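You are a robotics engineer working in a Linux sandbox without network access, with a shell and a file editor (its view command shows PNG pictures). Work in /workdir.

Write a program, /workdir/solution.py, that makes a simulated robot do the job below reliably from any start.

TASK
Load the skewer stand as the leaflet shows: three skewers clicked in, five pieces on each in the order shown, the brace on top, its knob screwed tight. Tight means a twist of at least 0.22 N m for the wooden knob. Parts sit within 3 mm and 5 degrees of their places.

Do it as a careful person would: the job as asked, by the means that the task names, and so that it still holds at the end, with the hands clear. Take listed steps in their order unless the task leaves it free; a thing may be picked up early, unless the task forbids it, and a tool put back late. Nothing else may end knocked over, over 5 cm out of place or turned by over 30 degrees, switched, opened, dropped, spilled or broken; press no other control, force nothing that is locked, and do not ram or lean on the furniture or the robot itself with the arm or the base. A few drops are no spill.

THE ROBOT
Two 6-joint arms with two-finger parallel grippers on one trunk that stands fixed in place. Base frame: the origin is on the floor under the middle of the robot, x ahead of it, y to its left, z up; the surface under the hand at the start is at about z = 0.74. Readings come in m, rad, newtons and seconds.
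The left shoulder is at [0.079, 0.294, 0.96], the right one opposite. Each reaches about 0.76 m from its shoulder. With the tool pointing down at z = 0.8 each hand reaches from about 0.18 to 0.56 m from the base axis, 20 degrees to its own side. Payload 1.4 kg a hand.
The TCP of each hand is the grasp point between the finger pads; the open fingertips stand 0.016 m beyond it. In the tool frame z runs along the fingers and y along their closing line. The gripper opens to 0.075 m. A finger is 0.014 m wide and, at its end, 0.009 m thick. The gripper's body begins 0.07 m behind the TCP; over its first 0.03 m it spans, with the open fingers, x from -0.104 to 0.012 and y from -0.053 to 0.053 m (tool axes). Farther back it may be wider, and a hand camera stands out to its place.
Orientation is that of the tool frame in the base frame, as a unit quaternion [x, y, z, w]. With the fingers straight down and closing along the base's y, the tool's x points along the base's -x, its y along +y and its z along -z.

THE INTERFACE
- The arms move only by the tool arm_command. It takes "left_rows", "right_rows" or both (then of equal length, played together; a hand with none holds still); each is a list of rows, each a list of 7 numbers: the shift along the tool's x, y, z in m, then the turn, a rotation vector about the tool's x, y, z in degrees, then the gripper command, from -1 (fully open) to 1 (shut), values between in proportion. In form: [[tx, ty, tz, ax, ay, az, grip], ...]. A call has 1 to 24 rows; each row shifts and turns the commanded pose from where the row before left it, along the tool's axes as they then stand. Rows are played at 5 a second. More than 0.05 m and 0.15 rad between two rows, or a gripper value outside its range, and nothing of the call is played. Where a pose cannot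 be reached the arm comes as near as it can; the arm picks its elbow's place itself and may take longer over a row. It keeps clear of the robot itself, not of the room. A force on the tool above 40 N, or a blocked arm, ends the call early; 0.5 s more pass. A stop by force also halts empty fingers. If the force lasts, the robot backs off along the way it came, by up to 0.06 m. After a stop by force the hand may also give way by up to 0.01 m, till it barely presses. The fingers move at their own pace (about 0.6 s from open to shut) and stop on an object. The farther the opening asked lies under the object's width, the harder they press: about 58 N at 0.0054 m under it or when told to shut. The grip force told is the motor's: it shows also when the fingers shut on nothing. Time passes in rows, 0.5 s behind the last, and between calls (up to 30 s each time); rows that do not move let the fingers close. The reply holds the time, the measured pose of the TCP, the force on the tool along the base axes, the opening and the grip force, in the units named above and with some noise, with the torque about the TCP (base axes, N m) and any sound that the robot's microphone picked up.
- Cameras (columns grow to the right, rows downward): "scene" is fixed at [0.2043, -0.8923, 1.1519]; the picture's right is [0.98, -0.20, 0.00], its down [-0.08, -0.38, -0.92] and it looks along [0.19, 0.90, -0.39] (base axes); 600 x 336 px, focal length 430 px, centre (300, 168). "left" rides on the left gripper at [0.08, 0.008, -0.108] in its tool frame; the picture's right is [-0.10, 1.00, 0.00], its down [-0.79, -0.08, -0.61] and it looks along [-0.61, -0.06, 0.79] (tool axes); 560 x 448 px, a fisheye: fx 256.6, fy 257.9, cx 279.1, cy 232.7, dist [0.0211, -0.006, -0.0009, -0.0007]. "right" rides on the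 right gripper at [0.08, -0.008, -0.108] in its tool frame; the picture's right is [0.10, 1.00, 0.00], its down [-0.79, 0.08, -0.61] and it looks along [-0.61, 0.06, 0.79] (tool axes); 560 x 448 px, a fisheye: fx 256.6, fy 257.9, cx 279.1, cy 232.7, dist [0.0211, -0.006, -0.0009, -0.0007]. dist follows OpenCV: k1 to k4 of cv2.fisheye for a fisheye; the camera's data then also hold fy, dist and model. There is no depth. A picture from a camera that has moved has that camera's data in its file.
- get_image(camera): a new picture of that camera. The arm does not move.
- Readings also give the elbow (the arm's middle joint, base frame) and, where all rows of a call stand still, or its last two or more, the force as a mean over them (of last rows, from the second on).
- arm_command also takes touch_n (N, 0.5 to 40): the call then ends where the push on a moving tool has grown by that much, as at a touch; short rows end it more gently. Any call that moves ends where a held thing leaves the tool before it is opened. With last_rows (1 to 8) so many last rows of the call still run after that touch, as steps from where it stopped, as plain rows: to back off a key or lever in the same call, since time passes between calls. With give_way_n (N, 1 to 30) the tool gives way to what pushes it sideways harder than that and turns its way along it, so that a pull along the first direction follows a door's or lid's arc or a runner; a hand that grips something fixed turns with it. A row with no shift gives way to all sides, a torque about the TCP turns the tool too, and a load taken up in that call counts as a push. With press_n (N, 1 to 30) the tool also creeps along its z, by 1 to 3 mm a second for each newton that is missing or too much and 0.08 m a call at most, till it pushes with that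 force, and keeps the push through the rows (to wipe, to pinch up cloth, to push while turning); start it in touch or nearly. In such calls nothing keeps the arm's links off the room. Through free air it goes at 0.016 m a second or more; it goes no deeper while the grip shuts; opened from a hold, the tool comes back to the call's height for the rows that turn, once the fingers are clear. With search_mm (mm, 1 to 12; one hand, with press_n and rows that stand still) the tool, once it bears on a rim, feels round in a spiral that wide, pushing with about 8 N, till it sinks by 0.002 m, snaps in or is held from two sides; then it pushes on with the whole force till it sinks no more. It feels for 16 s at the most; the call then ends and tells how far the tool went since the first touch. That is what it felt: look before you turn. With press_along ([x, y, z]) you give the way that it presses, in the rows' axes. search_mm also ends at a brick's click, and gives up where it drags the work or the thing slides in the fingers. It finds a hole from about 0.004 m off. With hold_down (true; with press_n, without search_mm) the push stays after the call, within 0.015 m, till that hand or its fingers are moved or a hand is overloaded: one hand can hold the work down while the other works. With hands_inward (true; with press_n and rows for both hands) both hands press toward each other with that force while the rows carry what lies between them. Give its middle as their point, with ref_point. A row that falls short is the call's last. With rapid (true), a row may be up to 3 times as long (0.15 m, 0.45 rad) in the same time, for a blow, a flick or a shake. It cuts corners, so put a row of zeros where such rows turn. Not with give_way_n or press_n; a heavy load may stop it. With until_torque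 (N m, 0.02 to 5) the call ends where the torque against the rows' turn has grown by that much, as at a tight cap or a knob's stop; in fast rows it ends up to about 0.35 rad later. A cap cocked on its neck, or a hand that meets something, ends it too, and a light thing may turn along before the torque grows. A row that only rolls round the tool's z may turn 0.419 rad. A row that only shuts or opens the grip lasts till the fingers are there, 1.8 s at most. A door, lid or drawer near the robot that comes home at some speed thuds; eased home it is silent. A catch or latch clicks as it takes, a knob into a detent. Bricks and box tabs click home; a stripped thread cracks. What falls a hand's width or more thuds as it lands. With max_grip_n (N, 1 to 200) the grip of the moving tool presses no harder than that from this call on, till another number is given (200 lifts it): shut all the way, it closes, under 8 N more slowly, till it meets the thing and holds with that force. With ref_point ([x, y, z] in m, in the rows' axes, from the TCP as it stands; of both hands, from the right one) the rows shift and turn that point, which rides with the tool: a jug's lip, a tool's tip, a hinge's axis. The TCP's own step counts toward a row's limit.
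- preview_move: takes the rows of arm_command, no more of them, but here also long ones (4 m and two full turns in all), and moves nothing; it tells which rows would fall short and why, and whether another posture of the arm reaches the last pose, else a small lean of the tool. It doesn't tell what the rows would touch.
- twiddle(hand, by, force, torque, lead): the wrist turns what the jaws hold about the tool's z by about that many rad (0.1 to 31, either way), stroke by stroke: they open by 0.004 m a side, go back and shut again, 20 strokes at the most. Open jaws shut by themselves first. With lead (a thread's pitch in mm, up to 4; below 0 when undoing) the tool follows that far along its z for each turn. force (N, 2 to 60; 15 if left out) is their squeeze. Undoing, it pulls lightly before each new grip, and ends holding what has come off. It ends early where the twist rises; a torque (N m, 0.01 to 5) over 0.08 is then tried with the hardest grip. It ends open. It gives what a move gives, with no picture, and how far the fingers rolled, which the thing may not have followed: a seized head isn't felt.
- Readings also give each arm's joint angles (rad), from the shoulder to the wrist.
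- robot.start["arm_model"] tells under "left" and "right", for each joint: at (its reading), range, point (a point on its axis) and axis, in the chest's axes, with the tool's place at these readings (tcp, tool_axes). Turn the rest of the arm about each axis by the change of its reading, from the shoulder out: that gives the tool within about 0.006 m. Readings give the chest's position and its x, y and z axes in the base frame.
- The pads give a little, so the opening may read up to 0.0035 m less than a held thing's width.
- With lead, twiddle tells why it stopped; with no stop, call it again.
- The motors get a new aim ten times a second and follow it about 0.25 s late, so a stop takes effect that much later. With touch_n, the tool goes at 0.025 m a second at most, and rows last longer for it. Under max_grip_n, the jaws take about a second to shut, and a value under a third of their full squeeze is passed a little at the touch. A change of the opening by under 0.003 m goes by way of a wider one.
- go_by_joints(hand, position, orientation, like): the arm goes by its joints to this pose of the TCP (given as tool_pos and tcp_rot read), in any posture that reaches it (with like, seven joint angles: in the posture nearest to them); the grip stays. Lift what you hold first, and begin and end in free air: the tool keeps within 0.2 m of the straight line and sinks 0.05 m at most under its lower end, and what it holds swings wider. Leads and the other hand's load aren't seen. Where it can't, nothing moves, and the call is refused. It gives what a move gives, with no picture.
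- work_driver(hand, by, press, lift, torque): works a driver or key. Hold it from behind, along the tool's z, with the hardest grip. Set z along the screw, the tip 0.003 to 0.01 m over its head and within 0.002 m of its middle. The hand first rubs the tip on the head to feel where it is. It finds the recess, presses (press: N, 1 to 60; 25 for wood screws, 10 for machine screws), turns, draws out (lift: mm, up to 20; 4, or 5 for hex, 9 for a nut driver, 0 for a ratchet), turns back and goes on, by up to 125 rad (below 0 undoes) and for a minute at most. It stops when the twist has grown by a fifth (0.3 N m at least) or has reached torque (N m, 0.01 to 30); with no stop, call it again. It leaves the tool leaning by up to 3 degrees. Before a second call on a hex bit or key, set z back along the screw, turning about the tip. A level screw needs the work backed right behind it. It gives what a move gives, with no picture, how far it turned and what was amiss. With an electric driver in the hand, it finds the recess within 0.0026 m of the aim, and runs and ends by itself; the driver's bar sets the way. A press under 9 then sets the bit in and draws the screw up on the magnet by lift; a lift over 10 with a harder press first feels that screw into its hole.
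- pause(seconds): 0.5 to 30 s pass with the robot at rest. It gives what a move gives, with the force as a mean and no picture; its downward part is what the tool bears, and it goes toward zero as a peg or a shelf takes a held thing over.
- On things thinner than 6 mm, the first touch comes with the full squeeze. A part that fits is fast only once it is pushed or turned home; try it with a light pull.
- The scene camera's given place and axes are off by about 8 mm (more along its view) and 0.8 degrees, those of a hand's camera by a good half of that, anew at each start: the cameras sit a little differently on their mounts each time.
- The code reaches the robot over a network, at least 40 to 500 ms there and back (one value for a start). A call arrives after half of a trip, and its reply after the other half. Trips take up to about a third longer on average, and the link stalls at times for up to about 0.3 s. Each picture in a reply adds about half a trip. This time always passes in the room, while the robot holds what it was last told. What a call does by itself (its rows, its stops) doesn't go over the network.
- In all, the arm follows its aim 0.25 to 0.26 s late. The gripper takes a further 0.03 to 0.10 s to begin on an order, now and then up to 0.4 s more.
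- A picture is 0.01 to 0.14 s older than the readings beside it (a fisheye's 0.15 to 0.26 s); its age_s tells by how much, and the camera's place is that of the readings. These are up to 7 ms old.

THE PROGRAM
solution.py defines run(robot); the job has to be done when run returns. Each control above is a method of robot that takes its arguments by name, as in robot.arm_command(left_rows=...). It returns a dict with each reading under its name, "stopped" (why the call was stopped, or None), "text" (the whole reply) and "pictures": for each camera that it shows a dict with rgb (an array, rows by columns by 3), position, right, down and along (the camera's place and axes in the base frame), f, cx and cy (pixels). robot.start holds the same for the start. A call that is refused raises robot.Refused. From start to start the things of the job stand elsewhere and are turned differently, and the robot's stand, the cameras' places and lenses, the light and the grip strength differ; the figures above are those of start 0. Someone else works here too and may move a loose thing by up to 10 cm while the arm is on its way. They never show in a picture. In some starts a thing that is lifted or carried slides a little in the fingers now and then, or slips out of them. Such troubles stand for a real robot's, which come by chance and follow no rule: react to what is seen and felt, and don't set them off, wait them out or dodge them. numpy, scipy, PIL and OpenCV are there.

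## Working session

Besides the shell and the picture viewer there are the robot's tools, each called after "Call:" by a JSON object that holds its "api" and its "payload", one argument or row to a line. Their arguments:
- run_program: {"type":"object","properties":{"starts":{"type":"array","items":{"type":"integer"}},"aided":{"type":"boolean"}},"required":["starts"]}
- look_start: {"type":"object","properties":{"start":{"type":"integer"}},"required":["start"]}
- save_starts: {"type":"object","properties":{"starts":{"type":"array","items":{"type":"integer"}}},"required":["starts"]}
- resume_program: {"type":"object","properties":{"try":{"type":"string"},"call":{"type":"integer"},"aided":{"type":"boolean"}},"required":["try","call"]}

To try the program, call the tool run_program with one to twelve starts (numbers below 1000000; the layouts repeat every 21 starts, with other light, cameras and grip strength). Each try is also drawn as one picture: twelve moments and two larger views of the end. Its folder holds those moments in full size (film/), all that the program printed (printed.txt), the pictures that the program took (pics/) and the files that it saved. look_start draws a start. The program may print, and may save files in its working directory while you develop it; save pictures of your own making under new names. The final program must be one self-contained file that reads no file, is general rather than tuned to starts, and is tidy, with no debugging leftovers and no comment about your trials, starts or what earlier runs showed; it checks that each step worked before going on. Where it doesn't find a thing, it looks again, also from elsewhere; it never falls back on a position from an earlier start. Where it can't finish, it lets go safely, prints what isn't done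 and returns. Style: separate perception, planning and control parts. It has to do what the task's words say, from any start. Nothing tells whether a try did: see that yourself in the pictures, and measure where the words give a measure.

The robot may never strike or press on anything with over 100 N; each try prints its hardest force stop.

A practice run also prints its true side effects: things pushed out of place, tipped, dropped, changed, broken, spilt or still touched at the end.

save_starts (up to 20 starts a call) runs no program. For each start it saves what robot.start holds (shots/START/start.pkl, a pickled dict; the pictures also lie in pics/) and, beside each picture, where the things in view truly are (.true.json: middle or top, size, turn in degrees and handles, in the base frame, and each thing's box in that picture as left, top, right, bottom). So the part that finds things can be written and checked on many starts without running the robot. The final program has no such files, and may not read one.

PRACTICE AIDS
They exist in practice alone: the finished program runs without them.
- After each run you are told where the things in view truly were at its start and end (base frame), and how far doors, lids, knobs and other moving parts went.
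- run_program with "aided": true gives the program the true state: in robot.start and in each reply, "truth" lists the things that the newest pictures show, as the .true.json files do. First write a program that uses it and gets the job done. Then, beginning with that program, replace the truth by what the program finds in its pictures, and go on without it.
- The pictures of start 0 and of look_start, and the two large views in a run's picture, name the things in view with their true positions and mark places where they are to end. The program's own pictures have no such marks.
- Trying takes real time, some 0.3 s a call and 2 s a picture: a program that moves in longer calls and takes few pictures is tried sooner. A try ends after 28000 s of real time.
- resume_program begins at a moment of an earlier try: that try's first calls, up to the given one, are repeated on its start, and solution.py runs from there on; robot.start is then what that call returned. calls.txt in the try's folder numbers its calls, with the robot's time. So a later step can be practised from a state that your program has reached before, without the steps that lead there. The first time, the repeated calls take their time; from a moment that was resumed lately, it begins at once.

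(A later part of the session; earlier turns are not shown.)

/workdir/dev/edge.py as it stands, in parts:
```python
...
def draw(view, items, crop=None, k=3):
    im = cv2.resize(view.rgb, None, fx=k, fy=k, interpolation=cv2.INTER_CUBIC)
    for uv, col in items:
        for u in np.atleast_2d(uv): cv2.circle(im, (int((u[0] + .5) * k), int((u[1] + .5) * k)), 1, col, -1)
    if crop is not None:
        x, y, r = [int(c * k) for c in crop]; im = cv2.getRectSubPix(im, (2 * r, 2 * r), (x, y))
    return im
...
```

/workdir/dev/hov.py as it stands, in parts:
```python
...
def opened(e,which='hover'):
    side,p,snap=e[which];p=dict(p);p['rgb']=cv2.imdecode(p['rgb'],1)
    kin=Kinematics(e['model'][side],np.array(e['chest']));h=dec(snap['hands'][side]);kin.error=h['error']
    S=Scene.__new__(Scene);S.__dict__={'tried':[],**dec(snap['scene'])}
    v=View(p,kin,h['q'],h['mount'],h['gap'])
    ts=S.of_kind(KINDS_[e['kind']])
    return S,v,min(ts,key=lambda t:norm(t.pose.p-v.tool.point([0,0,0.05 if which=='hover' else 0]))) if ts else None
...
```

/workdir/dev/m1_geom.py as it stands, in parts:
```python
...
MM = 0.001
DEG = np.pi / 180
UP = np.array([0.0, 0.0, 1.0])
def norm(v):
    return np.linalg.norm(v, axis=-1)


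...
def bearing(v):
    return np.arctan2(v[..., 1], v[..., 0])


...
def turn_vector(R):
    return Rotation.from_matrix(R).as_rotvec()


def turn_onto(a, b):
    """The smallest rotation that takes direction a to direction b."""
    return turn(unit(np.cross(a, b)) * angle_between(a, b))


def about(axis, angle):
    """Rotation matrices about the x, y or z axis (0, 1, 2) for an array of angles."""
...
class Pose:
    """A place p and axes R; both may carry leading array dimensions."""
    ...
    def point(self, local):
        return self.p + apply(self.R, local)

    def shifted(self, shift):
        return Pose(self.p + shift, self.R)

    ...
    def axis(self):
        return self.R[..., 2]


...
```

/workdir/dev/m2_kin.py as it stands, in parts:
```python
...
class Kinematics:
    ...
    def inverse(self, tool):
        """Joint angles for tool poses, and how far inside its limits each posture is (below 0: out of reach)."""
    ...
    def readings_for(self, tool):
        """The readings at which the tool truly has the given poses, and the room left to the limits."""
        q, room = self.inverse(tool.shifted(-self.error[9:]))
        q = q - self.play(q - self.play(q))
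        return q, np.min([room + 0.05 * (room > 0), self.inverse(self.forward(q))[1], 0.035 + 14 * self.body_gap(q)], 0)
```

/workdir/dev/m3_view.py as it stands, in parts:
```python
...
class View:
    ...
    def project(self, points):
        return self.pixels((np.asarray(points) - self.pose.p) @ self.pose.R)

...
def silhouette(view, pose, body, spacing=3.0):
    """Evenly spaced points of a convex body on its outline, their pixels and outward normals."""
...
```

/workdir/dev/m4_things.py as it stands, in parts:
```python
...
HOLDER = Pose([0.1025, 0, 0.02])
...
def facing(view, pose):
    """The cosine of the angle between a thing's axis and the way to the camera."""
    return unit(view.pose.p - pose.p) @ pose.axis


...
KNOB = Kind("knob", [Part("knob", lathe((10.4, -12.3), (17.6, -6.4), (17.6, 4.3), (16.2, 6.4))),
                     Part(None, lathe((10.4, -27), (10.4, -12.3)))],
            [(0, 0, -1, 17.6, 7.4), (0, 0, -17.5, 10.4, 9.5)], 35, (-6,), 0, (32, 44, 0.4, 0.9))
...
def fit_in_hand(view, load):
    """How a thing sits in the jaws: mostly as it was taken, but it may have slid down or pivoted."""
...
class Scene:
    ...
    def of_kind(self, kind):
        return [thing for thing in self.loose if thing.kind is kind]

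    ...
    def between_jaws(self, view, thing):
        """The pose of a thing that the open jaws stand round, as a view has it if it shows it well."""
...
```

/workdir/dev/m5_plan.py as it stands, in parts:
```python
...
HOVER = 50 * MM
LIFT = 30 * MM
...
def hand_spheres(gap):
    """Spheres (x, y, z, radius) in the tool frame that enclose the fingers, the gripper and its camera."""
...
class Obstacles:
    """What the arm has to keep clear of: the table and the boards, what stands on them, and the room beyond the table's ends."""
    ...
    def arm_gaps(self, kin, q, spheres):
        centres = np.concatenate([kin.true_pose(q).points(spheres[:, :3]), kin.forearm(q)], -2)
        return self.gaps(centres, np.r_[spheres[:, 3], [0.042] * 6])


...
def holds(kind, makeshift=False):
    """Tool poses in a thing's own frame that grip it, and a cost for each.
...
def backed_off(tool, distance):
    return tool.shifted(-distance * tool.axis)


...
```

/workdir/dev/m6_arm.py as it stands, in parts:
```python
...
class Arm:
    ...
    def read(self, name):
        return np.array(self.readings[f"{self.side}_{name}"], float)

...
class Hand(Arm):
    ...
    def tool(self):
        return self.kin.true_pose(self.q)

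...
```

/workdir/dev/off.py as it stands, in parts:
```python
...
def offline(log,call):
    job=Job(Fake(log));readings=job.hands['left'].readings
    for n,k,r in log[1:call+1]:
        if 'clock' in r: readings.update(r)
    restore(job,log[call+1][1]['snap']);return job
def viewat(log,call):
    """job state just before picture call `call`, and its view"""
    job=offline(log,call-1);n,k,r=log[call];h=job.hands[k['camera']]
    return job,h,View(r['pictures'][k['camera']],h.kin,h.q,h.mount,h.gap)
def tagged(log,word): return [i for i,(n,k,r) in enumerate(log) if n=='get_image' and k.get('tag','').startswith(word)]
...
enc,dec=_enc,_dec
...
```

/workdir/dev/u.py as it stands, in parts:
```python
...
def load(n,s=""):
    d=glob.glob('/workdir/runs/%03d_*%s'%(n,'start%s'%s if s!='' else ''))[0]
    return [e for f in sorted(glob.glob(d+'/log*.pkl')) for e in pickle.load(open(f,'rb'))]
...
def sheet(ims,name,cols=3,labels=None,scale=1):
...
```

```bash
cd /workdir/dev; cat off.py | head -60; cat m2_kin.py
```

```text
# offline job from a log: job=offline(log, call)
from lib import *
exec(compile(open('/workdir/dev/rec.py').read(),'rec.py','exec'))
class Fake:
    def __init__(s,log): s.start=log[0][2]; s.tag=''
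def offline(log,call):
    job=Job(Fake(log));readings=job.hands['left'].readings
    for n,k,r in log[1:call+1]:
        if 'clock' in r: readings.update(r)
    restore(job,log[call+1][1]['snap']);return job
def viewat(log,call):
    """job state just before picture call `call`, and its view"""
    job=offline(log,call-1);n,k,r=log[call];h=job.hands[k['camera']]
    return job,h,View(r['pictures'][k['camera']],h.kin,h.q,h.mount,h.gap)
def tagged(log,word): return [i for i,(n,k,r) in enumerate(log) if n=='get_image' and k.get('tag','').startswith(word)]
np.set_printoptions(suppress=True,precision=3,linewidth=200)
enc,dec=_enc,_dec
def cached(s):
    import pickle
    d,e=pickle.load(open('/workdir/dev/cache/scene_%d.pkl'%s,'rb'));S=Scene.__new__(Scene);S.__dict__={'tried':[],**_dec(d)};S.__dict__.setdefault('table',on_table([S.stand.p[0]+0.12,-0.035]))
    K,M=setup(load(7,0))
    for k in K: K[k].error=e[k]
    return K,S
def survey_views(log):
    first=min(i for i,(n,k,r) in enumerate(log) if k.get('snap') and k['snap']['scene'])
    job=offline(log,first);V=[]
    for c in [i for i,(n,k,r) in enumerate(log) if n=='get_image' and i<first][-12:]:
        n,k,r=log[c];h=job.hands[k['camera']]
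        V.append(View(r['pictures'][k['camera']],h.kin,k['snap']['hands'][k['camera']]['q'],h.mount,0.075))
    return job,V
FULL=[(33,46),(33,211),(33,213),(33,218),(31,46),(31,57),(31,62),(20,44),(20,56),(20,53),(18,0),(18,7)]
def searches(log):
    """lists of picture calls, one for each search"""
    out=[]
    for c in tagged(log,'search'):
        if out and c-out[-1][-1]<8 and not (log[c][1]['camera']=='left' and log[out[-1][-1]][1]['camera']=='right'): out[-1].append(c)
        else: out.append([c])
    return out
def search_views(log,calls):
    V=[]
    for c in calls:
        job,h,v=viewat(log,c);V.append(h.past_the_load(v))
    for v in V: v.kin=job.kins['left' if v.kin.base[1]>0 else 'right']
    return job,V
def cached_search(r,s,i,log=None):
    log=log or load(r,s);job,V=search_views(log,searches(log)[i])
    P,d=pickle.load(open('/workdir/dev/cache/search_%d_%d_%d.pkl'%(r,s,i),'rb'));job.scene.__dict__.update(dec(d))
    for v,p in zip(V,P): v.pose=Pose(*p)
    return job,V
# ======================================================================================
# Arm kinematics
# ======================================================================================

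class Kinematics:
    """Closed-form kinematics of one arm, with a model of how its true pose differs from its readings."""

    JOINT_AXES = (2, 1, 1, 1, 0, 2)
    SQUARE = np.array([0, 0, np.pi / 2, np.pi / 2, np.pi / 2, 0])
    ERROR_SPREAD = np.r_[np.array([1.5, 1.5, 1.5, 2.5, 2.5, 4.0, 0.3, 0.3, 0.8]) * DEG, [10 * MM] * 3]

    def __init__(self, model, chest):
        self.joints = [i for i, axis in enumerate(model["axis"]) if any(axis)]
        at, limits, points, axes = (np.array(model[k], float)[self.joints]
                                    for k in ("at", "range", "point", "axis"))
        self.low, self.high = limits.T
        self.start = Pose(model["tcp"] + chest, nearest_rotation(np.transpose(model["tool_axes"])))
        carried, hinge, self.sign = Pose(np.zeros(3)), [], np.ones(6)
        for i in range(6):
            hinge.append(carried.point(points[i] + chest))
            self.sign[i] = np.sign(apply(carried.R, axes[i])[self.JOINT_AXES[i]])
            R = turn(unit(axes[i]) * (self.SQUARE[i] - at[i]))
            carried = carried @ Pose((np.eye(3) - R) @ (points[i] + chest), R)
        tool = carried @ self.start
        wrist = np.array([hinge[5][0], hinge[5][1], hinge[4][2]])
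        self.base = hinge[0]
        self.links = np.diff([*hinge[:4], wrist], axis=0) * [1, 0, 1]
        self.flange = Pose(tool.p - wrist, tool.R)
        self.error = np.zeros(len(self.ERROR_SPREAD))

    def _plane(self, q):
        """Joint turns, and shoulder, elbow, forearm's end and wrist in the arm's upright plane."""
        t = (q - self.SQUARE) * self.sign
        pitch = np.concatenate([0 * t[..., :1], np.cumsum(t[..., 1:4], -1)], -1)
        return t, pitch[..., 3], np.cumsum(apply(about(1, pitch), self.links), -2)

    @staticmethod
    def stretch(q):
        """From 0 for a well bent elbow to 1 for one so straight that the arm no longer follows its commands closely."""
        return ramp(q[..., 2], 0.95, 0.55)

    def forward(self, q):
        t, pitch, corners = self._plane(q)
        swing = about(2, t[..., 0])
        R = swing @ about(1, pitch) @ about(0, t[..., 4]) @ about(2, t[..., 5])
        return Pose(self.base + apply(swing, corners[..., 3, :]), R) @ self.flange

    def forearm(self, q):
        """Points along the forearm, the wrist and the motor that stands out ahead of that."""
        t, pitch, corners = self._plane(q)
        blend = np.array([[0, 0.5, 0.5, 0], [0, 0.25, 0.75, 0], [0, 0, 1, 0], [0, 0, 0, 1]])
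        motor = corners[..., 3:, :] + about(1, pitch)[..., None, :, 0] * [[0.04], [0.075]]
        return Pose(self.base + self.error[9:], about(2, t[..., 0])).points(np.concatenate([blend @ corners, motor], -2))

    def inverse(self, tool):
        """Joint angles for tool poses, and how far inside its limits each posture is (below 0: out of reach)."""
        wrist = tool @ self.flange.inverse()
        swing = bearing(wrist.p - self.base)
        M = about(2, -swing) @ wrist.R
        pitch = np.arctan2(M[..., 0, 2], M[..., 2, 2])
        side = -np.arcsin(np.clip(M[..., 1, 2], -1, 1))
        roll = np.arctan2(M[..., 1, 0], M[..., 1, 1])
        d = apply(about(2, -swing), wrist.p - self.base) - self.links[0] - apply(about(1, pitch), self.links[3])
        upper, fore, span = norm(self.links[1]), norm(self.links[2]), norm(d)
        bend = np.arccos(np.clip((span ** 2 - upper ** 2 - fore ** 2) / (2 * upper * fore), -1, 1))
        rest = np.arctan2(self.links[1:3, 0], self.links[1:3, 2])
        shoulder = (np.arctan2(d[..., 0], d[..., 2]) - rest[0]
                    - np.arctan2(fore * np.sin(bend), upper + fore * np.cos(bend)))
        elbow = bend - rest[1] + rest[0]
        t = np.stack([swing, shoulder, elbow, pitch - shoulder - elbow, side, roll], -1)
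        q = self.SQUARE + wrap(t) * self.sign
        room = np.minimum(q - self.low, self.high - q).min(-1)
        return q, np.minimum(room, 8 * (upper + fore - span))

    def body_gap(self, q):
        """How far the gripper and its camera are from where the robot halts them for the sake of its own body."""
        centres = self.forward(q).points([[-0.034, 0, -0.046], [-0.05, 0, -0.056], [0.072, 0, -0.122]])
        outside = centres[..., ::2] - [0.165, 0.86]
        from_stand = norm(np.maximum(outside, 0)) + np.minimum(outside.max(-1), 0) - [0.069, 0.069, 0.022]
        return np.minimum(from_stand.min(-1), norm((centres[..., 2, :] - self.base)[..., :2]) - 0.085)

    def play(self, q, error=None):
        """True joint angles minus readings: fixed offsets, and sag under the arm's own weight."""
        error = self.error if error is None else error
        _, pitch, corners = self._plane(q)
        out = corners[..., 0]
        hand = out[..., 3] - 0.08 * np.sin(pitch)
        centres = np.stack([(out[..., 0] + out[..., 1]) / 2, (out[..., 1] + out[..., 2]) / 2, hand], -1)
        weights = np.triu([[14.0, 10.0, 15.0]] * 3)
        torque = ((centres[..., None, :] - out[..., :3, None]) * weights).sum(-1) - [7.0, 5.5, 0.8]
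        sag = np.zeros(np.shape(q))
        sag[..., 1:4] = torque * error[6:9] * self.sign[1:4]
        return error[:6] + sag

    def true_pose(self, q, error=None):
        error = self.error if error is None else error
        return self.forward(q + self.play(q, error)).shifted(error[9:])

    def readings_for(self, tool):
        """The readings at which the tool truly has the given poses, and the room left to the limits."""
        q, room = self.inverse(tool.shifted(-self.error[9:]))
        q = q - self.play(q - self.play(q))
        return q, np.min([room + 0.05 * (room > 0), self.inverse(self.forward(q))[1], 0.035 + 14 * self.body_gap(q)], 0)
```

```bash
cd /workdir/dev; cat > t97.py <<'E'
from off import *
log=load(48,518)
for call in (513,566):
    job=offline(log,call);S=job.scene;t=S.of_kind(KNOB)[0];kin=job.kins['right']
    print(t.pose.p,t.pose.axis,'leaflet',S.leaflet.p,bearing(S.leaflet.R[:,0])/DEG,'holder',(S.boards['wood']@HOLDER).p,bearing(S.boards['wood'].R[:,0])/DEG,'table',S.table.p)
    O=Obstacles(S,[t])
    for pose in (t.pose,Pose(t.pose.p,about(0,np.pi))):
      hold,aw=holds(KNOB,True)
      print('pose',pose.axis)
      for j in range(len(aw)//2,len(aw)):
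        g=(pose@KNOB.sides)@hold[j]
        stops=backed_off(g[...,None],np.array([0,0.4,1,0])[:,None]*HOVER).shifted(np.outer([0,0,0,LIFT],UP))
        q,room=kin.readings_for(stops);fl,re=O.arm_gaps(kin,q,hand_spheres(KNOB.opening))
        ok=room.min(-1)>0.055
        if ok.any(): print(' tilt %.0f'%(np.arcsin(-hold[j].R[2,0])/DEG),[('az %.0f'%(bearing(g[i].axis)/DEG),'%.2f'%room[i].min(),'%.1f'%(fl[i].min()/MM),'%.1f'%(re[i].min()/MM)) for i in np.flatnonzero(ok)][:7])
    break
E
python t97.py
```

```text
[ 0.648 -0.384  0.746] [ 0.  0. -1.] leaflet [ 0.63  -0.136  0.74 ] 0.0 holder [ 0.544 -0.405  0.76 ] 5.73894371975688 table [ 0.538 -0.04   0.74 ]
pose [ 0.  0. -1.]
 tilt 40 [('az 52', '0.13', '-12.5', '-18.2'), ('az -68', '0.11', '-5.0', '-27.1')]
 tilt 30 [('az -68', '0.06', '4.7', '-22.6')]
 tilt -32 [('az 22', '0.18', '4.3', '-1.7'), ('az 7', '0.26', '4.3', '-2.7'), ('az -8', '0.29', '4.3', '-3.2'), ('az -23', '0.26', '4.3', '-3.8'), ('az -38', '0.18', '4.3', '-7.7')]
 tilt -38 [('az -53', '0.19', '4.3', '-7.5'), ('az 37', '0.18', '4.3', '1.4'), ('az 22', '0.35', '4.3', '0.0'), ('az 7', '0.45', '4.3', '-2.4'), ('az -8', '0.49', '4.3', '-2.1'), ('az -23', '0.45', '4.3', '-3.2'), ('az -38', '0.35', '4.3', '-8.2')]
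 tilt -44 [('az -53', '0.32', '4.2', '-7.8'), ('az 37', '0.31', '4.2', '-12.2'), ('az 22', '0.51', '4.2', '0.3'), ('az 7', '0.64', '4.2', '-1.2'), ('az -8', '0.68', '4.2', '-1.9'), ('az -23', '0.64', '4.2', '-10.1'), ('az -38', '0.52', '4.2', '-7.9')]
 tilt -48 [('az -53', '0.40', '4.1', '-8.8'), ('az -68', '0.10', '4.1', '-16.1'), ('az 52', '0.09', '-4.1', '-7.3'), ('az 37', '0.40', '-4.2', '-16.8'), ('az 22', '0.62', '-4.2', '-0.7'), ('az 7', '0.75', '-4.2', '-0.5'), ('az -8', '0.80', '-4.2', '-2.0')]
 tilt -52 [('az -53', '0.48', '-4.9', '-9.6'), ('az -68', '0.15', '-4.9', '-17.4'), ('az 52', '0.14', '-14.7', '-6.6'), ('az 37', '0.48', '-14.9', '-16.0'), ('az 22', '0.72', '-14.9', '-0.2'), ('az 7', '0.86', '-14.9', '-0.4'), ('az -8', '0.90', '-14.9', '-2.2')]
 tilt -57 [('az -53', '0.58', '-18.5', '-10.6'), ('az -68', '0.21', '-18.5', '-18.5'), ('az 52', '0.20', '-23.4', '-9.6'), ('az 37', '0.57', '-28.5', '-15.8'), ('az 22', '0.82', '-28.5', '-6.9'), ('az 7', '0.97', '-28.5', '-1.6'), ('az -8', '0.98', '-28.5', '-5.4')]
 tilt -64 [('az -53', '0.64', '-37.5', '-11.7'), ('az -68', '0.29', '-37.5', '-20.3'), ('az 52', '0.28', '-37.5', '-9.3'), ('az 37', '0.63', '-37.5', '-20.6'), ('az 22', '0.88', '-37.5', '-5.9'), ('az 7', '0.78', '-37.5', '-5.6'), ('az -8', '0.71', '-37.5', '-5.7')]
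pose [ 0. -0. -1.]
 tilt -32 [('az -0', '0.28', '4.3', '-4.8'), ('az -15', '0.28', '4.3', '-2.5'), ('az -30', '0.23', '4.3', '-4.7'), ('az -45', '0.12', '4.3', '-6.5'), ('az 30', '0.11', '4.3', '1.4'), ('az 15', '0.22', '4.3', '-4.0')]
 tilt -38 [('az -0', '0.48', '4.3', '-1.1'), ('az -15', '0.48', '4.3', '-2.7'), ('az -30', '0.41', '4.3', '-4.2'), ('az -45', '0.28', '4.3', '-8.0'), ('az -60', '0.09', '4.3', '-11.5'), ('az 45', '0.07', '4.3', '1.1'), ('az 30', '0.27', '4.3', '3.0')]
 tilt -44 [('az -0', '0.67', '4.2', '-1.1'), ('az -15', '0.67', '4.2', '-3.1'), ('az -30', '0.59', '4.2', '-5.5'), ('az -45', '0.43', '4.2', '-9.4'), ('az -60', '0.20', '4.2', '-11.6'), ('az 45', '0.17', '4.2', '-13.9'), ('az 30', '0.42', '4.2', '-6.1')]
 tilt -48 [('az -0', '0.78', '-4.2', '-0.9'), ('az -15', '0.79', '-4.2', '-4.5'), ('az -30', '0.70', '-4.1', '-7.8'), ('az -45', '0.53', '4.1', '-10.2'), ('az -60', '0.27', '4.1', '-11.9'), ('az 45', '0.24', '-4.2', '-21.0'), ('az 30', '0.51', '-4.2', '-8.1')]
 tilt -52 [('az -0', '0.89', '-14.9', '-0.1'), ('az -15', '0.90', '-14.9', '-3.6'), ('az -30', '0.81', '-14.8', '-7.2'), ('az -45', '0.62', '-4.9', '-11.0'), ('az -60', '0.34', '-4.9', '-12.4'), ('az 45', '0.31', '-14.9', '-20.4'), ('az 30', '0.60', '-14.9', '-7.3')]
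 tilt -57 [('az -0', '1.00', '-28.5', '-2.3'), ('az -15', '0.99', '-28.5', '-10.0'), ('az -30', '0.92', '-24.2', '-8.3'), ('az -45', '0.72', '-18.5', '-11.9'), ('az -60', '0.42', '-18.5', '-13.3'), ('az 45', '0.39', '-28.5', '-20.1'), ('az 30', '0.70', '-28.5', '-12.6')]
 tilt -64 [('az -0', '0.73', '-37.5', '-5.6'), ('az -15', '0.72', '-37.5', '-9.4'), ('az -30', '0.85', '-37.5', '-8.3'), ('az -45', '0.77', '-37.5', '-12.9'), ('az -60', '0.52', '-37.5', '-14.8'), ('az 45', '0.48', '-37.5', '-21.8'), ('az 30', '0.74', '-37.5', '-12.7')]
```

```bash
cd /workdir/dev; cat hov.py; for d in ../runs/04[78]_*; do s=${d##*start}; echo "$((s%21)) $s $(grep -m1 'new knob' $d/printed.txt | cut -c13-) | $(grep -cE '^\[.*\] knob' $d/printed.txt) $(grep -m1 -E '^\[.*\] knob' $d/printed.txt | sed 's/.*knob//; s/to \[.*\]//')"; done | sort -n
```

```text
from off import *
import io,contextlib
H=pickle.load(open('/workdir/dev/cache/hovers.pkl','rb'))
def opened(e,which='hover'):
    side,p,snap=e[which];p=dict(p);p['rgb']=cv2.imdecode(p['rgb'],1)
    kin=Kinematics(e['model'][side],np.array(e['chest']));h=dec(snap['hands'][side]);kin.error=h['error']
    S=Scene.__new__(Scene);S.__dict__={'tried':[],**dec(snap['scene'])}
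    v=View(p,kin,h['q'],h['mount'],h['gap'])
    ts=S.of_kind(KINDS_[e['kind']])
    return S,v,min(ts,key=lambda t:norm(t.pose.p-v.tool.point([0,0,0.05 if which=='hover' else 0]))) if ts else None
def quiet(f,*a,**k):
    with contextlib.redirect_stdout(io.StringIO()): return f(*a,**k)
0 504  [ 498.13 -216.14  767.47] tilt 0 score 1.00 4 | 1  right [ 497.64 -215.86  766.64]  cost 0.09 tilt 10 hold 10
0 504  [ 498.42 -216.33  767.12] tilt 0 score 0.99 4 | 1  right [ 498.54 -216.24  766.15]  cost 0.10 tilt 10 hold 10
1 505  [ 554.08 -426.93  767.12] tilt 0 score 0.97 4 | 1  right [ 554.3  -426.98  765.34]  cost 0.16 tilt 18 hold 18
2 506  [ 456.83 -469.36  766.98] tilt 0 score 0.94 4 | 1  right [ 456.83 -469.36  766.98]  cost 0.29 tilt 25 hold 25
3 507  [ 554.8  -402.03  766.08] tilt 0 score 0.81 4 | 1  right [ 554.8  -402.03  766.08]  cost 0.17 tilt 18 hold 18
4 508  [ 627.94 -506.8   766.37] tilt 0 score 0.83 4 | 1  right [ 627.94 -506.8   766.37]  cost 0.64 tilt 38 hold 38
5 509  [ 438.98 -492.09  767.37] tilt 0 score 0.85 4 | 15  right [ 438.59 -491.84  767.31]  cost 0.24 tilt 18 hold 18
6 510  [ 425.2  -472.21  776.92] tilt 0 score 0.94 4 | 1  right [ 425.2  -472.21  776.92]  cost 0.13 tilt 10 hold 10
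7 511  [ 458.74 -271.13  767.17] tilt 0 score 0.93 4 | 1  right [ 458.29 -270.97  767.07]  cost 0.30 tilt 18 hold 18
8 512  [ 500.   -267.88  766.9 ] tilt 0 score 0.88 4 | 1  right [ 500.   -267.88  766.9 ]  cost 0.17 tilt 10 hold 10
9 513  [ 620.86 -167.34  766.42] tilt 0 score 0.96 4 | 1  right [ 620.81 -167.27  766.72]  cost 0.49 tilt 32 hold 32
10 514  [ 462.21 -385.88  777.42] tilt 0 score 0.94 2 | 1  right [ 462.21 -385.88  777.42]  cost 0.22 tilt 18 hold 18
11 515  [ 598.35 -394.54  766.71] tilt 0 score 0.83 4 | 1  right [ 598.4  -394.74  766.23]  cost 0.32 tilt 25 hold 25
12 516  [ 545.96 -515.68  766.33] tilt 0 score 0.93 4 | 1  right [ 545.96 -515.68  766.33]  cost 0.30 tilt 25 hold 25
13 517  [ 546.7  -469.06  766.51] tilt 0 score 0.83 4 | 1  right [ 546.7  -469.06  766.51]  cost 0.18 tilt 18 hold 18
14 518  [ 634.59 -382.21  758.06] tilt 101 score 0.73 2 | 5  right [ 617.22 -379.45  766.65]  cost 0.43 tilt 25 hold 25
15 519  [ 545.5  -246.4   767.36] tilt 0 score 0.88 4 | 1  right [ 545.5  -246.4   767.36]  cost 0.17 tilt 18 hold 18
16 520  [ 573.98 -169.7   766.32] tilt 0 score 0.96 4 | 1  right [ 573.98 -169.7   766.32]  cost 0.27 tilt 18 hold 18
17 500  [ 653.18 -359.37  766.94] tilt 0 score 0.95 4 | 0 
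17 500  [ 654.77 -358.73  766.85] tilt 0 score 0.98 4 | 3  right [ 654.77 -358.73  766.85]  cost 0.62 tilt 38 hold 38
17 521  [ 655.49 -360.71  766.28] tilt 0 score 0.94 4 | 2  right [ 657.32 -361.8   764.84]  cost 0.63 tilt 38 hold 38
18 501  [ 659.24 -436.31  765.23] tilt 0 score 0.83 4 | 1  right [ 659.24 -436.31  765.23]  cost 0.69 tilt 38 hold 38
19 502  [ 655.2  -399.61  766.37] tilt 0 score 0.90 4 | 0 
20 503  [ 537.4  -401.6   766.89] tilt 0 score 0.84 4 | 1  right [ 537.4  -401.6   766.89]  cost 0.17 tilt 18 hold 18
```

```bash
cd /workdir/dev; sed -n 419,458p ../runs/048_start500/printed.txt | cut -c1-150; echo; sed -n 485,548p ../runs/048_start521/printed.txt | cut -c1-150
```

```text
    gap 32.0 held [-3.23  0.72  2.46]
    in hand [ 0.8  -0.58 -4.93] [ 1.2   7.41 -0.17] agree 0.73
    stand [-0.56  3.3   2.23] [ 0.02 -0.07  0.46] agree 0.57
    miss [ 2.46 14.11] height 19.1 lean 8.0
      aim [-0.37  1.05] twist 0.0 height 8.9
    in hand [ 1.93 -0.23 -7.95] [-0.19  4.46 -0.99] agree 0.64
    stand [-1.25  1.59  2.49] [0.2  0.12 0.37] agree 0.52
    miss [-0.26  0.37] height 9.9 lean 3.4
      aim [-1.45 -1.21] twist 0.0 height 13.3
      aim [-0.8  0. ] twist 0.0 height 13.7
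    in hand [ 1.3   0.07 -5.9 ] [-1.    5.56  2.08] agree 0.63
Setback with the knob: it sits askew in the jaws
    in hand [ 0.22 -0.25 -0.04] [ 1.38 -0.05 -4.27] agree 0.76
    > 491 stopped in row 2 (right hand): the force on the tool changed by as much as was asked; the commanded pose now l
Setback with the knob: it slipped out of the jaws
    follow stand [-0.36  1.82  0.  ] [0.4, 0.3, 0.3, 0.33, 0.4, 0.4, 0.4, 0.3, 0.3, 0.3, 0.29]
    new knob [539.92 223.81 776.97] tilt 0 score 1.04 4
search 518 12 {'skewer': 0, 'onion': 0, 'pork': 0, 'pickle': 0, 'sausage': 0, 'pineapple': 0, 'brace': 0, 'knob': 1}
[518 788s] knob left [539.92 223.81 776.97] to [458.2  -70.88 944.  ] cost 0.98 tilt 44 hold 44
    ways ['2: 0.79', '2: 0.79', '67: 0.28', '5: 0.29', '13: 0.25']
    examine [-0.25  0.51  0.03] tilt 2 agree 0.79
    at [2.67 2.42 0.52] [ 1.45  1.91 -0.18] agree 0.51
    short [-1.98  1.75  2.7 ] [-0.5 -0.2  0.9]
    gap 33.3 held [-0.88  0.31  1.93]
    in hand [-0.08  0.13  0.29] [-0.17 -4.05  1.24] agree 0.44
    stand [3.09 2.54 0.79] [-0.18 -1.09 -0.09] agree 0.27
Setback with the knob: the stand doesn't show as it should
    follow stand [-0.47  1.47  0.  ] [0.38, 0.27, 0.27, 0.3, 0.37, 0.38, 0.37, 0.28, 0.28, 0.27, 0.27]
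search 554 12 {'skewer': 0, 'onion': 0, 'pork': 0, 'pickle': 0, 'sausage': 0, 'pineapple': 0, 'brace': 0, 'knob': 0}
    in hand [ 1.55  0.37 -2.8 ] [ 0.2  23.37 -0.57] agree 0.60
    set down [ 3.93 -4.82  6.41]
[562 876s] knob right [ 348.27 -226.73  767.  ] to [458.33 -70.31 944.  ] cost 0.30 tilt 25 hold 25
    ways ['1: 0.89', '1: 0.90', '0: 0.89', '71: 0.53', '31: 0.55']
    examine [ 5.5  -1.37  0.  ] tilt 1 agree 0.89
    at [ 2.15 -0.93  0.37] [-0.77 -0.42  0.61] agree 0.78
    short [-0.15 -1.33  0.9 ] [-1.1 -0.2  0.7]
    gap 33.1 held [-0.21 -1.37  0.9 ]
    in hand [-0.86  0.17  0.8 ] [ -1.06 -12.09  -1.38] agree 0.76
    stand [-0.44  2.23  1.14] [-0.09 -0.06  0.14] agree 0.74
    miss [-0.91  3.85] height 18.6 lean 1.0

    stand [ 2.2  -0.67  2.81] [-0.23  0.13  0.04] agree 0.66
    shows 0.9263956
[508 797s] brace right [ 412.46 -384.55  764.98] to [399.7  -95.19 895.5 ] cost 0.08 tilt 10 hold 10
    ways ['1: 0.74']
    examine [-2.22 -2.96 -0.58] tilt 1 agree 0.74
    at [-0.01 -1.59  1.75] [ 0.34 -2.63  0.19] agree 0.71
    short [-1.97 -3.14  0.9 ] [0.2 0.5 1.3]
    gap 28.2 held [-0.76  0.16  1.02]
    > 519 heard: thud
    > 519 stopped in row 11 (right hand): the held thing left the tool; the commanded pose is now the measured one
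Setback with the brace: it slipped out of the jaws
    follow stand [-1.29  0.24  0.  ] [0.43, 0.37, 0.38, 0.39, 0.42, 0.43, 0.41, 0.38, 0.38, 0.37, 0.38]
    new knob [ 655.12 -361.64  764.71] tilt 0 score 0.96 4
search 545 12 {'skewer': 0, 'onion': 0, 'pork': 0, 'pickle': 0, 'sausage': 0, 'pineapple': 0, 'brace': 1, 'knob': 1}
[545 847s] brace right [ 413.37 -306.6   748.42] to [399.24 -95.04 895.5 ] cost 0.18 tilt 10 hold 10
    ways ['1: 0.76']
    examine [-0.03 -1.9  -0.01] tilt 1 agree 0.76
    at [-0.65 -1.48  0.8 ] [-0.45 -0.32 -0.37] agree 0.76
    short [ 2.03 -3.56  0.96] [-0.7 -0.6  1.8]
    gap 28.4 held [-1.9   1.15  2.32]
    > 558 stopped in row 8 (right hand): the held thing left the tool; the commanded pose is now the measured one
Setback with the brace: it slipped out of the jaws
    follow stand [0.48 0.14 0.  ] [0.45, 0.38, 0.39, 0.39, 0.41, 0.45, 0.42, 0.39, 0.38, 0.39, 0.39]
    new knob [ 657.32 -361.8   764.84] tilt 0 score 0.93 4
search 584 12 {'skewer': 0, 'onion': 0, 'pork': 0, 'pickle': 0, 'sausage': 0, 'pineapple': 0, 'brace': 1, 'knob': 1}
[584 905s] brace right [ 405.79 -297.4   749.41] to [400.39 -95.06 895.5 ] cost 0.13 tilt 10 hold 10
    ways ['1: 0.80']
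    examine [-0.99 -1.17 -0.81] tilt 1 agree 0.80
    at [ 0.45 -1.42  0.99] [-0.25 -0.18 -0.31] agree 0.76
    short [ 1.46 -2.35  1.35] [-1.2  1.3  3.3]
    gap 27.8 held [1.05 0.31 2.12]
    in hand [-0.21  1.3   0.27] [-0.33  0.27 -0.65] agree 0.72
    stand [-1.29  3.86  0.91] [0.15 0.05 0.14] agree 0.81
    miss [-2.17  2.32] height 22.3 lean 0.7
      aim [1.76 1.32] twist 0.2 height 2.6
      aim [-1.23  2.44] twist 0.2 height 3.2
      aim [-0.98  3.07] twist 0.3 height 3.2
      aim [-0.37  1.  ] twist 0.0 height 2.8
    in hand [-0.2   1.29  0.36] [-0.39  0.38 -0.72] agree 0.70
    stand [-0.57  3.23  1.04] [0.23 0.06 0.02] agree 0.80
    miss [0.38 0.12] height 2.6 lean 0.4
      aim [0.38 0.12] twist -0.0 height 2.6
    dipped 7.3 off [-0.71 -0.48] F [-0.2 -0.7 -1. ]
    lowered 28.2 of 31.5 off [-0.35 -0.5 ] F [0.8 0.8 4. ] gap 27.8
    stand [-0.26  1.87  0.88] [0.42 0.   0.25] agree 0.70
    shows [ 0.18  0.65 -1.03] [-0.78 -0.26 -0.2 ] agree 0.64
[607 943s] knob right [ 657.32 -361.8   764.84] to [400.39 -95.06 944.  ] cost 0.63 tilt 38 hold 38
    ways ['0: 0.79', '1: 0.78', '63: 0.60', '140: 0.31', '176: 0.26']
    examine [-2.14 -2.22  2.16] tilt 0 agree 0.79
    at [-0.89  3.69  0.36] [-1.63 -0.58 -0.06] agree 0.72
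    short [2.28 3.75 1.16] [-2.1  0.4  0.6]
    gap 33.2 held [1.36 0.98 2.68]
    in hand [-3.98  0.63  0.26] [-1.54 15.57  4.15] agree 0.68
Setback with the knob: it sits askew in the jaws
    in hand [-0.45  0.34  0.99] [-1.03  0.05  4.42] agree 0.00
    set down [4.36 5.09 7.39]
    > 625 right hand out of reach, approached as far as the arm can: row 1 (row 1: the arm can't take that pose from thi
[626 975s] knob right [383.27 193.27 777.  ] to [400.39 -95.06 944.  ] cost 0.52 tilt 32 hold 32
    ways ['1: 0.80', '2: 0.80', '177: 0.31', '73: 0.49', '146: 0.38']
    examine [ 8.15 10.49  0.  ] tilt 1 agree 0.80
    at [ 1.5  -0.17 -0.2 ] [0.02 0.28 0.48] agree 0.10
    short [-2.78  0.26  0.61] [-2.2 -3.5  0.2]
    gap 32.6 held [ 1.93 -0.79  1.19]
    in hand [ 0.38  0.48 -4.87] [0.16 7.51 2.2 ] agree 0.72
```

```bash
cd /workdir/dev; cat > t98.py <<'E'
from off import *
import sys
ims=[];lab=[]
for run,s,calls in eval(sys.argv[1]):
    log=load(run,s)
    if calls is None: print([(i,log[i][1]['tag']) for i in tagged(log,'') if 'knob' in log[i][1]['tag']]);continue
    for c in calls:
        job,h,v=viewat(log,c);items=[]
        if h.load:
            f=fit_in_hand(v,h.load)
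            items=[(silhouette(v,v.tool@h.load.taken,p.body)[1],(0,255,255)) for p in h.load.kind.parts]+[(silhouette(v,f.pose,p.body)[1],(255,0,255)) for p in h.load.kind.parts]
            at=f.pose.p
        else:
            t=job.scene.of_kind(KNOB)[0];p_=job.scene.between_jaws(v,t);at=p_.p
            items=[(silhouette(v,p_,p.body)[1],(255,0,255)) for p in KNOB.parts]
        im=draw(v,items,k=3);u=(v.project(at)*3).astype(int);x,y=np.clip(u[0]-230,0,1220),np.clip(u[1]-260,0,880)
        ims.append(im[y:y+460,x:x+460]);lab.append('%d %d %s'%(s,c,log[c][1]['tag']))
if ims: sheet(ims,'a',4,lab)
E
python t98.py "[(48,500,None),(48,521,None)]"
```

```text
[(460, 'hover knob'), (464, 'at knob'), (475, 'at knob'), (482, 'over knob'), (484, 'over knob'), (487, 'over knob'), (489, 'set down knob'), (520, 'hover knob'), (524, 'at knob'), (529, 'over knob'), (558, 'set down knob'), (565, 'hover knob'), (570, 'at knob'), (574, 'over knob'), (576, 'over knob'), (590, 'over knob'), (592, 'over knob'), (599, 'over knob'), (604, 'over knob'), (612, 'over knob'), (620, 'over knob'), (627, 'done knob')]
[(609, 'hover knob'), (614, 'at knob'), (620, 'over knob'), (622, 'set down knob'), (628, 'hover knob'), (634, 'at knob'), (641, 'over knob'), (646, 'over knob'), (650, 'over knob'), (659, 'done knob')]
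```

```bash
cd /workdir/dev; python t98.py "[(48,500,[464,475,482,484,487,489]),(48,521,[614,620,622,634,641,646])]" >/dev/null
```

```text
(no output)
```

View /workdir/v/a.png

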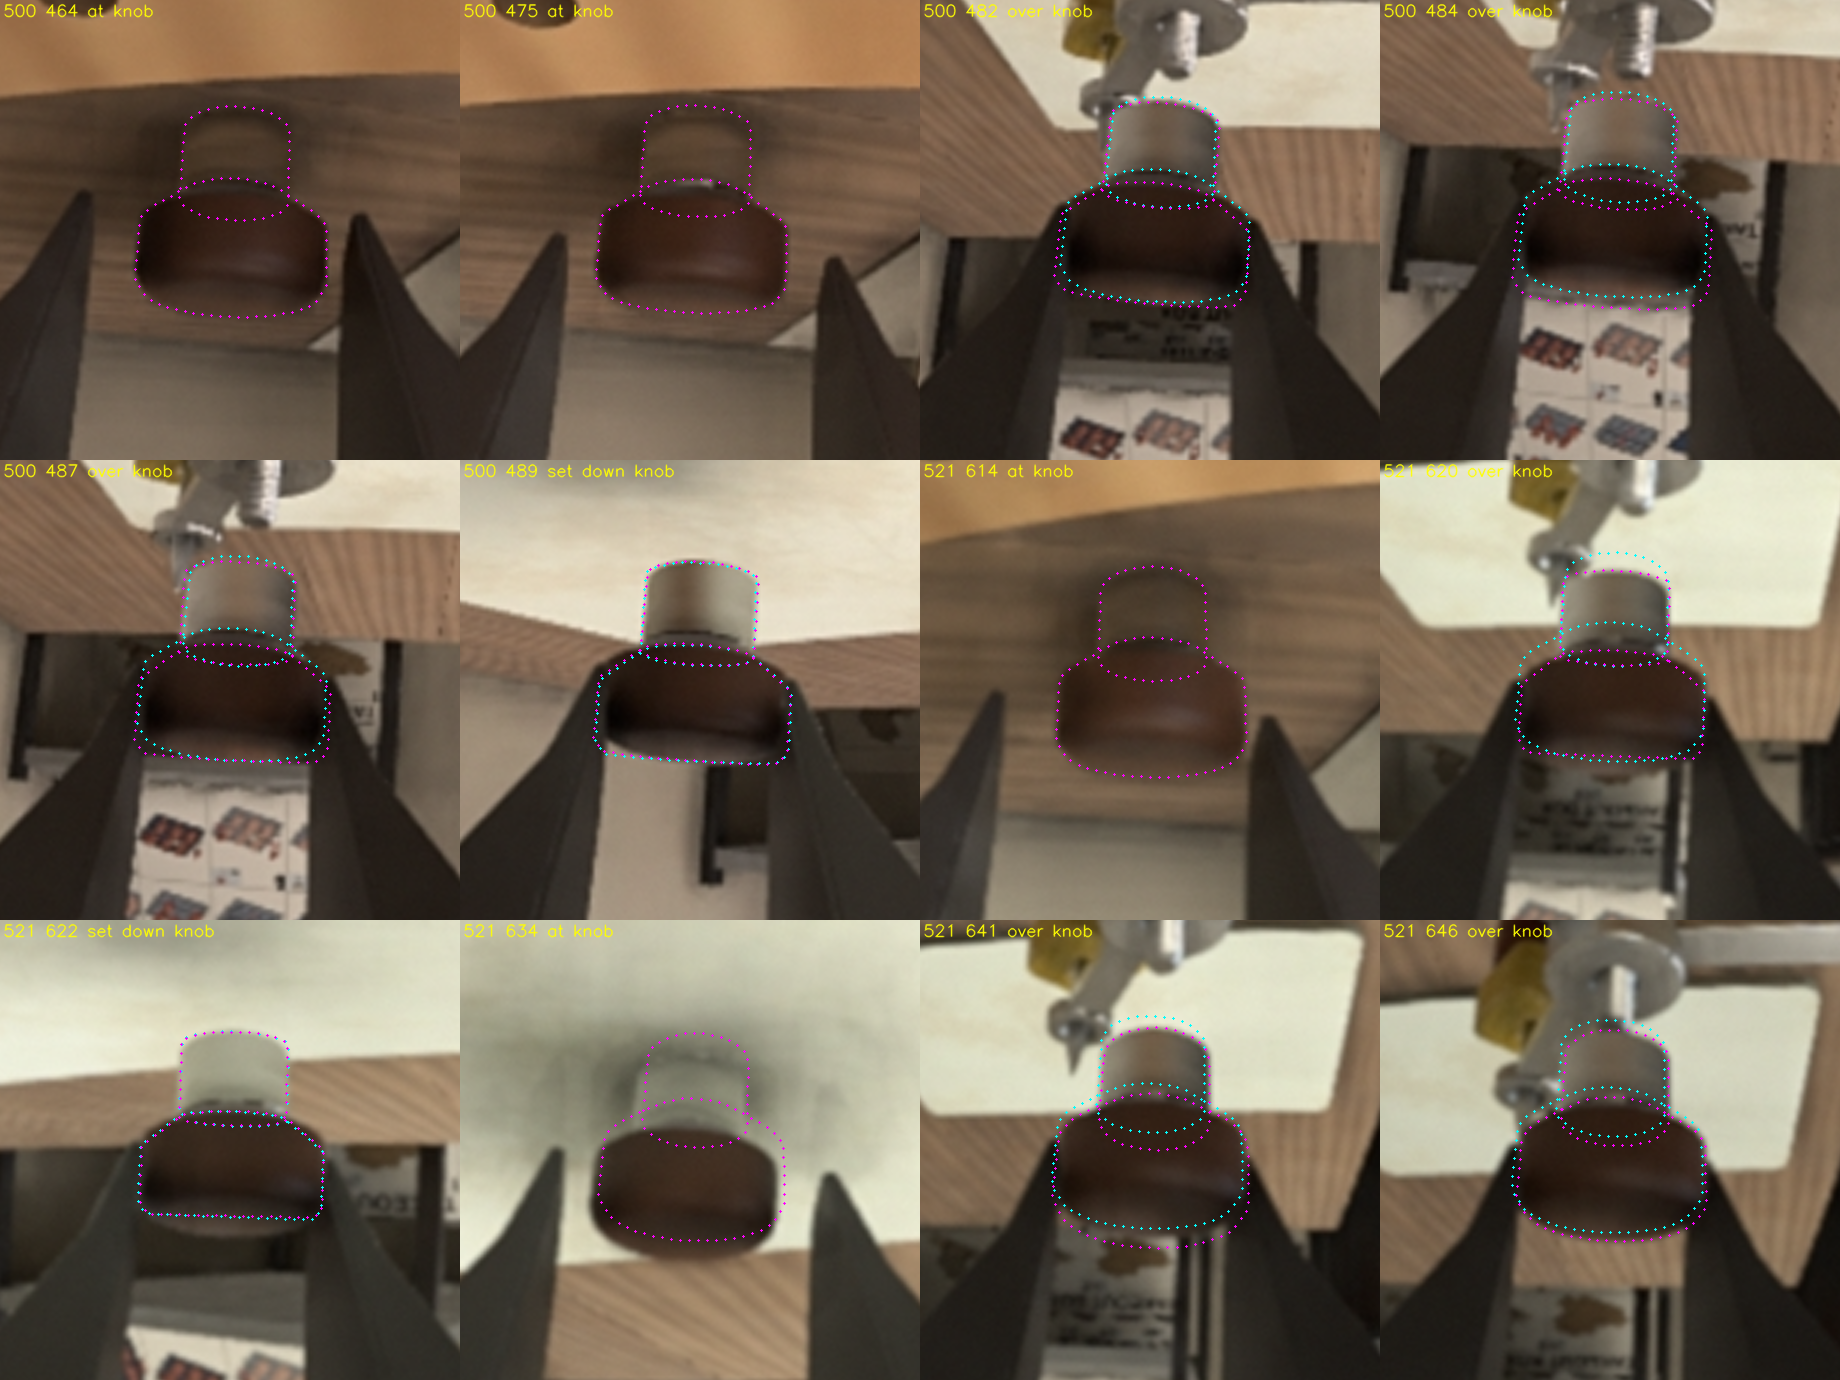

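```bash
cd /workdir/dev; cat > t99.py <<'E'
# cache of all knob views (hover, at, over, set down)
from off import *
import glob
out=[]
for d in sorted(glob.glob('../runs/0[34]*_start*')):
    run,s=int(d.split('/')[-1][:3]),int(d.split('start')[-1])
    if run<36 or not glob.glob(d+'/log*.pkl') or 'knob' not in open(d+'/printed.txt').read(): continue
    try: log=load(run,s)
    except Exception as e: print(d,e);continue
    for c in tagged(log,''):
        n,k,r=log[c]
        if 'knob' in k.get('tag','') and not k['tag'].startswith('done') and k.get('snap'):
            p=dict(r['pictures'][k['camera']]);p['rgb']=cv2.imencode('.png',p['rgb'])[1]
            out.append(dict(run=run,start=s,call=c,tag=k['tag'],kind='knob',model=log[0][2]['arm_model'],chest=log[0][2]['chest position'],hover=(k['camera'],p,k['snap'])))
    del log
seen=set();uniq=[]
for e in out:
    key=(e['start'],e['call'],e['hover'][1]['rgb'].tobytes()[:3000])
    if key not in seen: seen.add(key);uniq.append(e)
pickle.dump(uniq,open('cache/knobs.pkl','wb'));print(len(uniq),collections.Counter(e['tag'] for e in uniq))
E
timeout 550 python t99.py
```

```text
259 Counter({'over knob': 113, 'hover knob': 77, 'at knob': 60, 'set down knob': 9})
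```

```bash
cd /workdir/dev; cat > kn.py <<'E'
from hov import *
K=pickle.load(open('/workdir/dev/cache/knobs.pkl','rb'))
def held(e):
    S,v,t=opened(e);side,p,snap=e['hover'];return S,v,dec(snap['hands'][side])['load']
def crop(v,poses,k=2,w=300):
    items=[(silhouette(v,p_,p.body)[1],c) for p_,c in zip(poses,[(0,255,255),(255,0,255),(0,255,0)]) for p in KNOB.parts]
    im=draw(v,items,k=k);u=(v.project(poses[0].point([0,0,-0.008]))*k).astype(int);x,y=np.clip(u[0]-w//2,0,560*k-w),np.clip(u[1]-w//2,0,448*k-w)
    return im[y:y+w,x:x+w]
E
cat > t100.py <<'E'
from kn import *
from multiprocessing import Pool
def one(i):
    e=K[i]
    if not e['tag'].startswith(('over','set')): return
    S,v,L=held(e)
    if L is None or L.kind is not KNOB: return
    f=fit_in_hand(v,L);h=v.tool.inverse()@f.pose
    piv=turn_vector(turn_onto(L.taken.axis,h.axis))/DEG
    return '%d %d %d %d face %.2f hold %.0f shift %s pivot %.1f side %.1f agree %.2f'%(i,e['run'],e['start'],e['call'],facing(v,v.tool@L.taken),np.arcsin(L.taken.axis[0])/DEG,np.round((h.p-L.taken.p)/MM,1),piv[1],np.hypot(piv[0],piv[2]),f.agreement),abs(piv[1])>4 or f.agreement<0.55 or norm(h.p-L.taken.p)>0.004,piv[1],f.agreement
R=[r for r in Pool(2).map(one,range(len(K))) if r]
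for r in R:
    if r[1]: print(r[0])
print(len(R),np.std([r[2] for r in R]),np.mean([r[3] for r in R]))
E
OMP_NUM_THREADS=1 python t100.py
```

```text
15 37 228 499 face 0.34 hold -38 shift [ 0.8  0.3 -0.5] pivot -1.0 side 0.9 agree 0.42
72 40 308 507 face 0.11 hold -52 shift [ 1.  -0.  -0.9] pivot 27.0 side 2.0 agree 0.57
75 40 308 521 face 0.25 hold -44 shift [ 1.  -0.5 -2.2] pivot 13.6 side 0.4 agree 0.73
76 40 308 523 face 0.25 hold -44 shift [ 0.4 -0.1  0.5] pivot -1.4 side 1.1 agree 0.15
119 41 437 504 face 0.34 hold -36 shift [-0.6 -0.3  0.9] pivot 0.4 side 0.7 agree 0.41
150 47 508 486 face 0.37 hold -34 shift [ 2.3  0.5 -5.2] pivot -2.3 side 0.2 agree 0.66
157 47 509 518 face -1.00 hold -30 shift [-0.3 -0.1 -0.6] pivot -1.2 side 0.7 agree 0.05
185 48 500 482 face 0.27 hold -39 shift [ 0.8 -0.6 -4.9] pivot 7.4 side 1.2 agree 0.73
186 48 500 484 face 0.27 hold -39 shift [ 1.9 -0.2 -8. ] pivot 4.5 side 0.2 agree 0.64
187 48 500 487 face 0.27 hold -39 shift [ 1.3  0.1 -5.9] pivot 10.0 side 1.4 agree 0.63
191 48 500 529 face 0.18 hold -46 shift [-0.1  0.1  0.3] pivot -4.1 side 0.1 agree 0.44
192 48 500 558 face 0.18 hold -46 shift [ 1.5  0.4 -2.8] pivot 11.4 side 0.2 agree 0.60
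206 48 504 523 face 0.73 hold -10 shift [-0.9  0.2  0.7] pivot -4.4 side 0.6 agree 0.94
252 48 521 620 face 0.34 hold -36 shift [-4.   0.6  0.3] pivot 15.5 side 2.1 agree 0.68
253 48 521 622 face 0.05 hold -52 shift [-0.5  0.3  1. ] pivot 0.0 side 1.0 agree 0.00
256 48 521 641 face 0.39 hold -33 shift [ 0.4  0.5 -4.9] pivot -4.5 side 0.5 agree 0.72
122 3.6499359177064377 0.7822474247204032
```

```bash
cd /workdir/dev; cat > t101.py <<'E'
from kn import *
import sys
ims=[];lab=[]
for i in eval(sys.argv[1]):
    e=K[i];S,v,L=held(e);f=fit_in_hand(v,L)
    ims.append(crop(v,[v.tool@L.taken,f.pose],3,300));lab.append('%d f%.2f a%.2f'%(i,facing(v,f.pose),f.agreement))
sheet(ims,'a',6,lab)
E
python t101.py "[15,16,72,75,76,77,119,120,150,151,152,185,186,187,191,192,252,253]"
```

```text
Traceback (most recent call last):
  File "/workdir/dev/t101.py", line 5, in <module>
    e=K[i];S,v,L=held(e);f=fit_in_hand(v,L)
                           ~~~~~~~~~~~^^^^^
  File "/workdir/dev/m4_things.py", line 579, in fit_in_hand
    kind, tool, taken = load.kind, view.tool, view.tool @ load.taken
                        ^^^^^^^^^
AttributeError: 'NoneType' object has no attribute 'kind'
```

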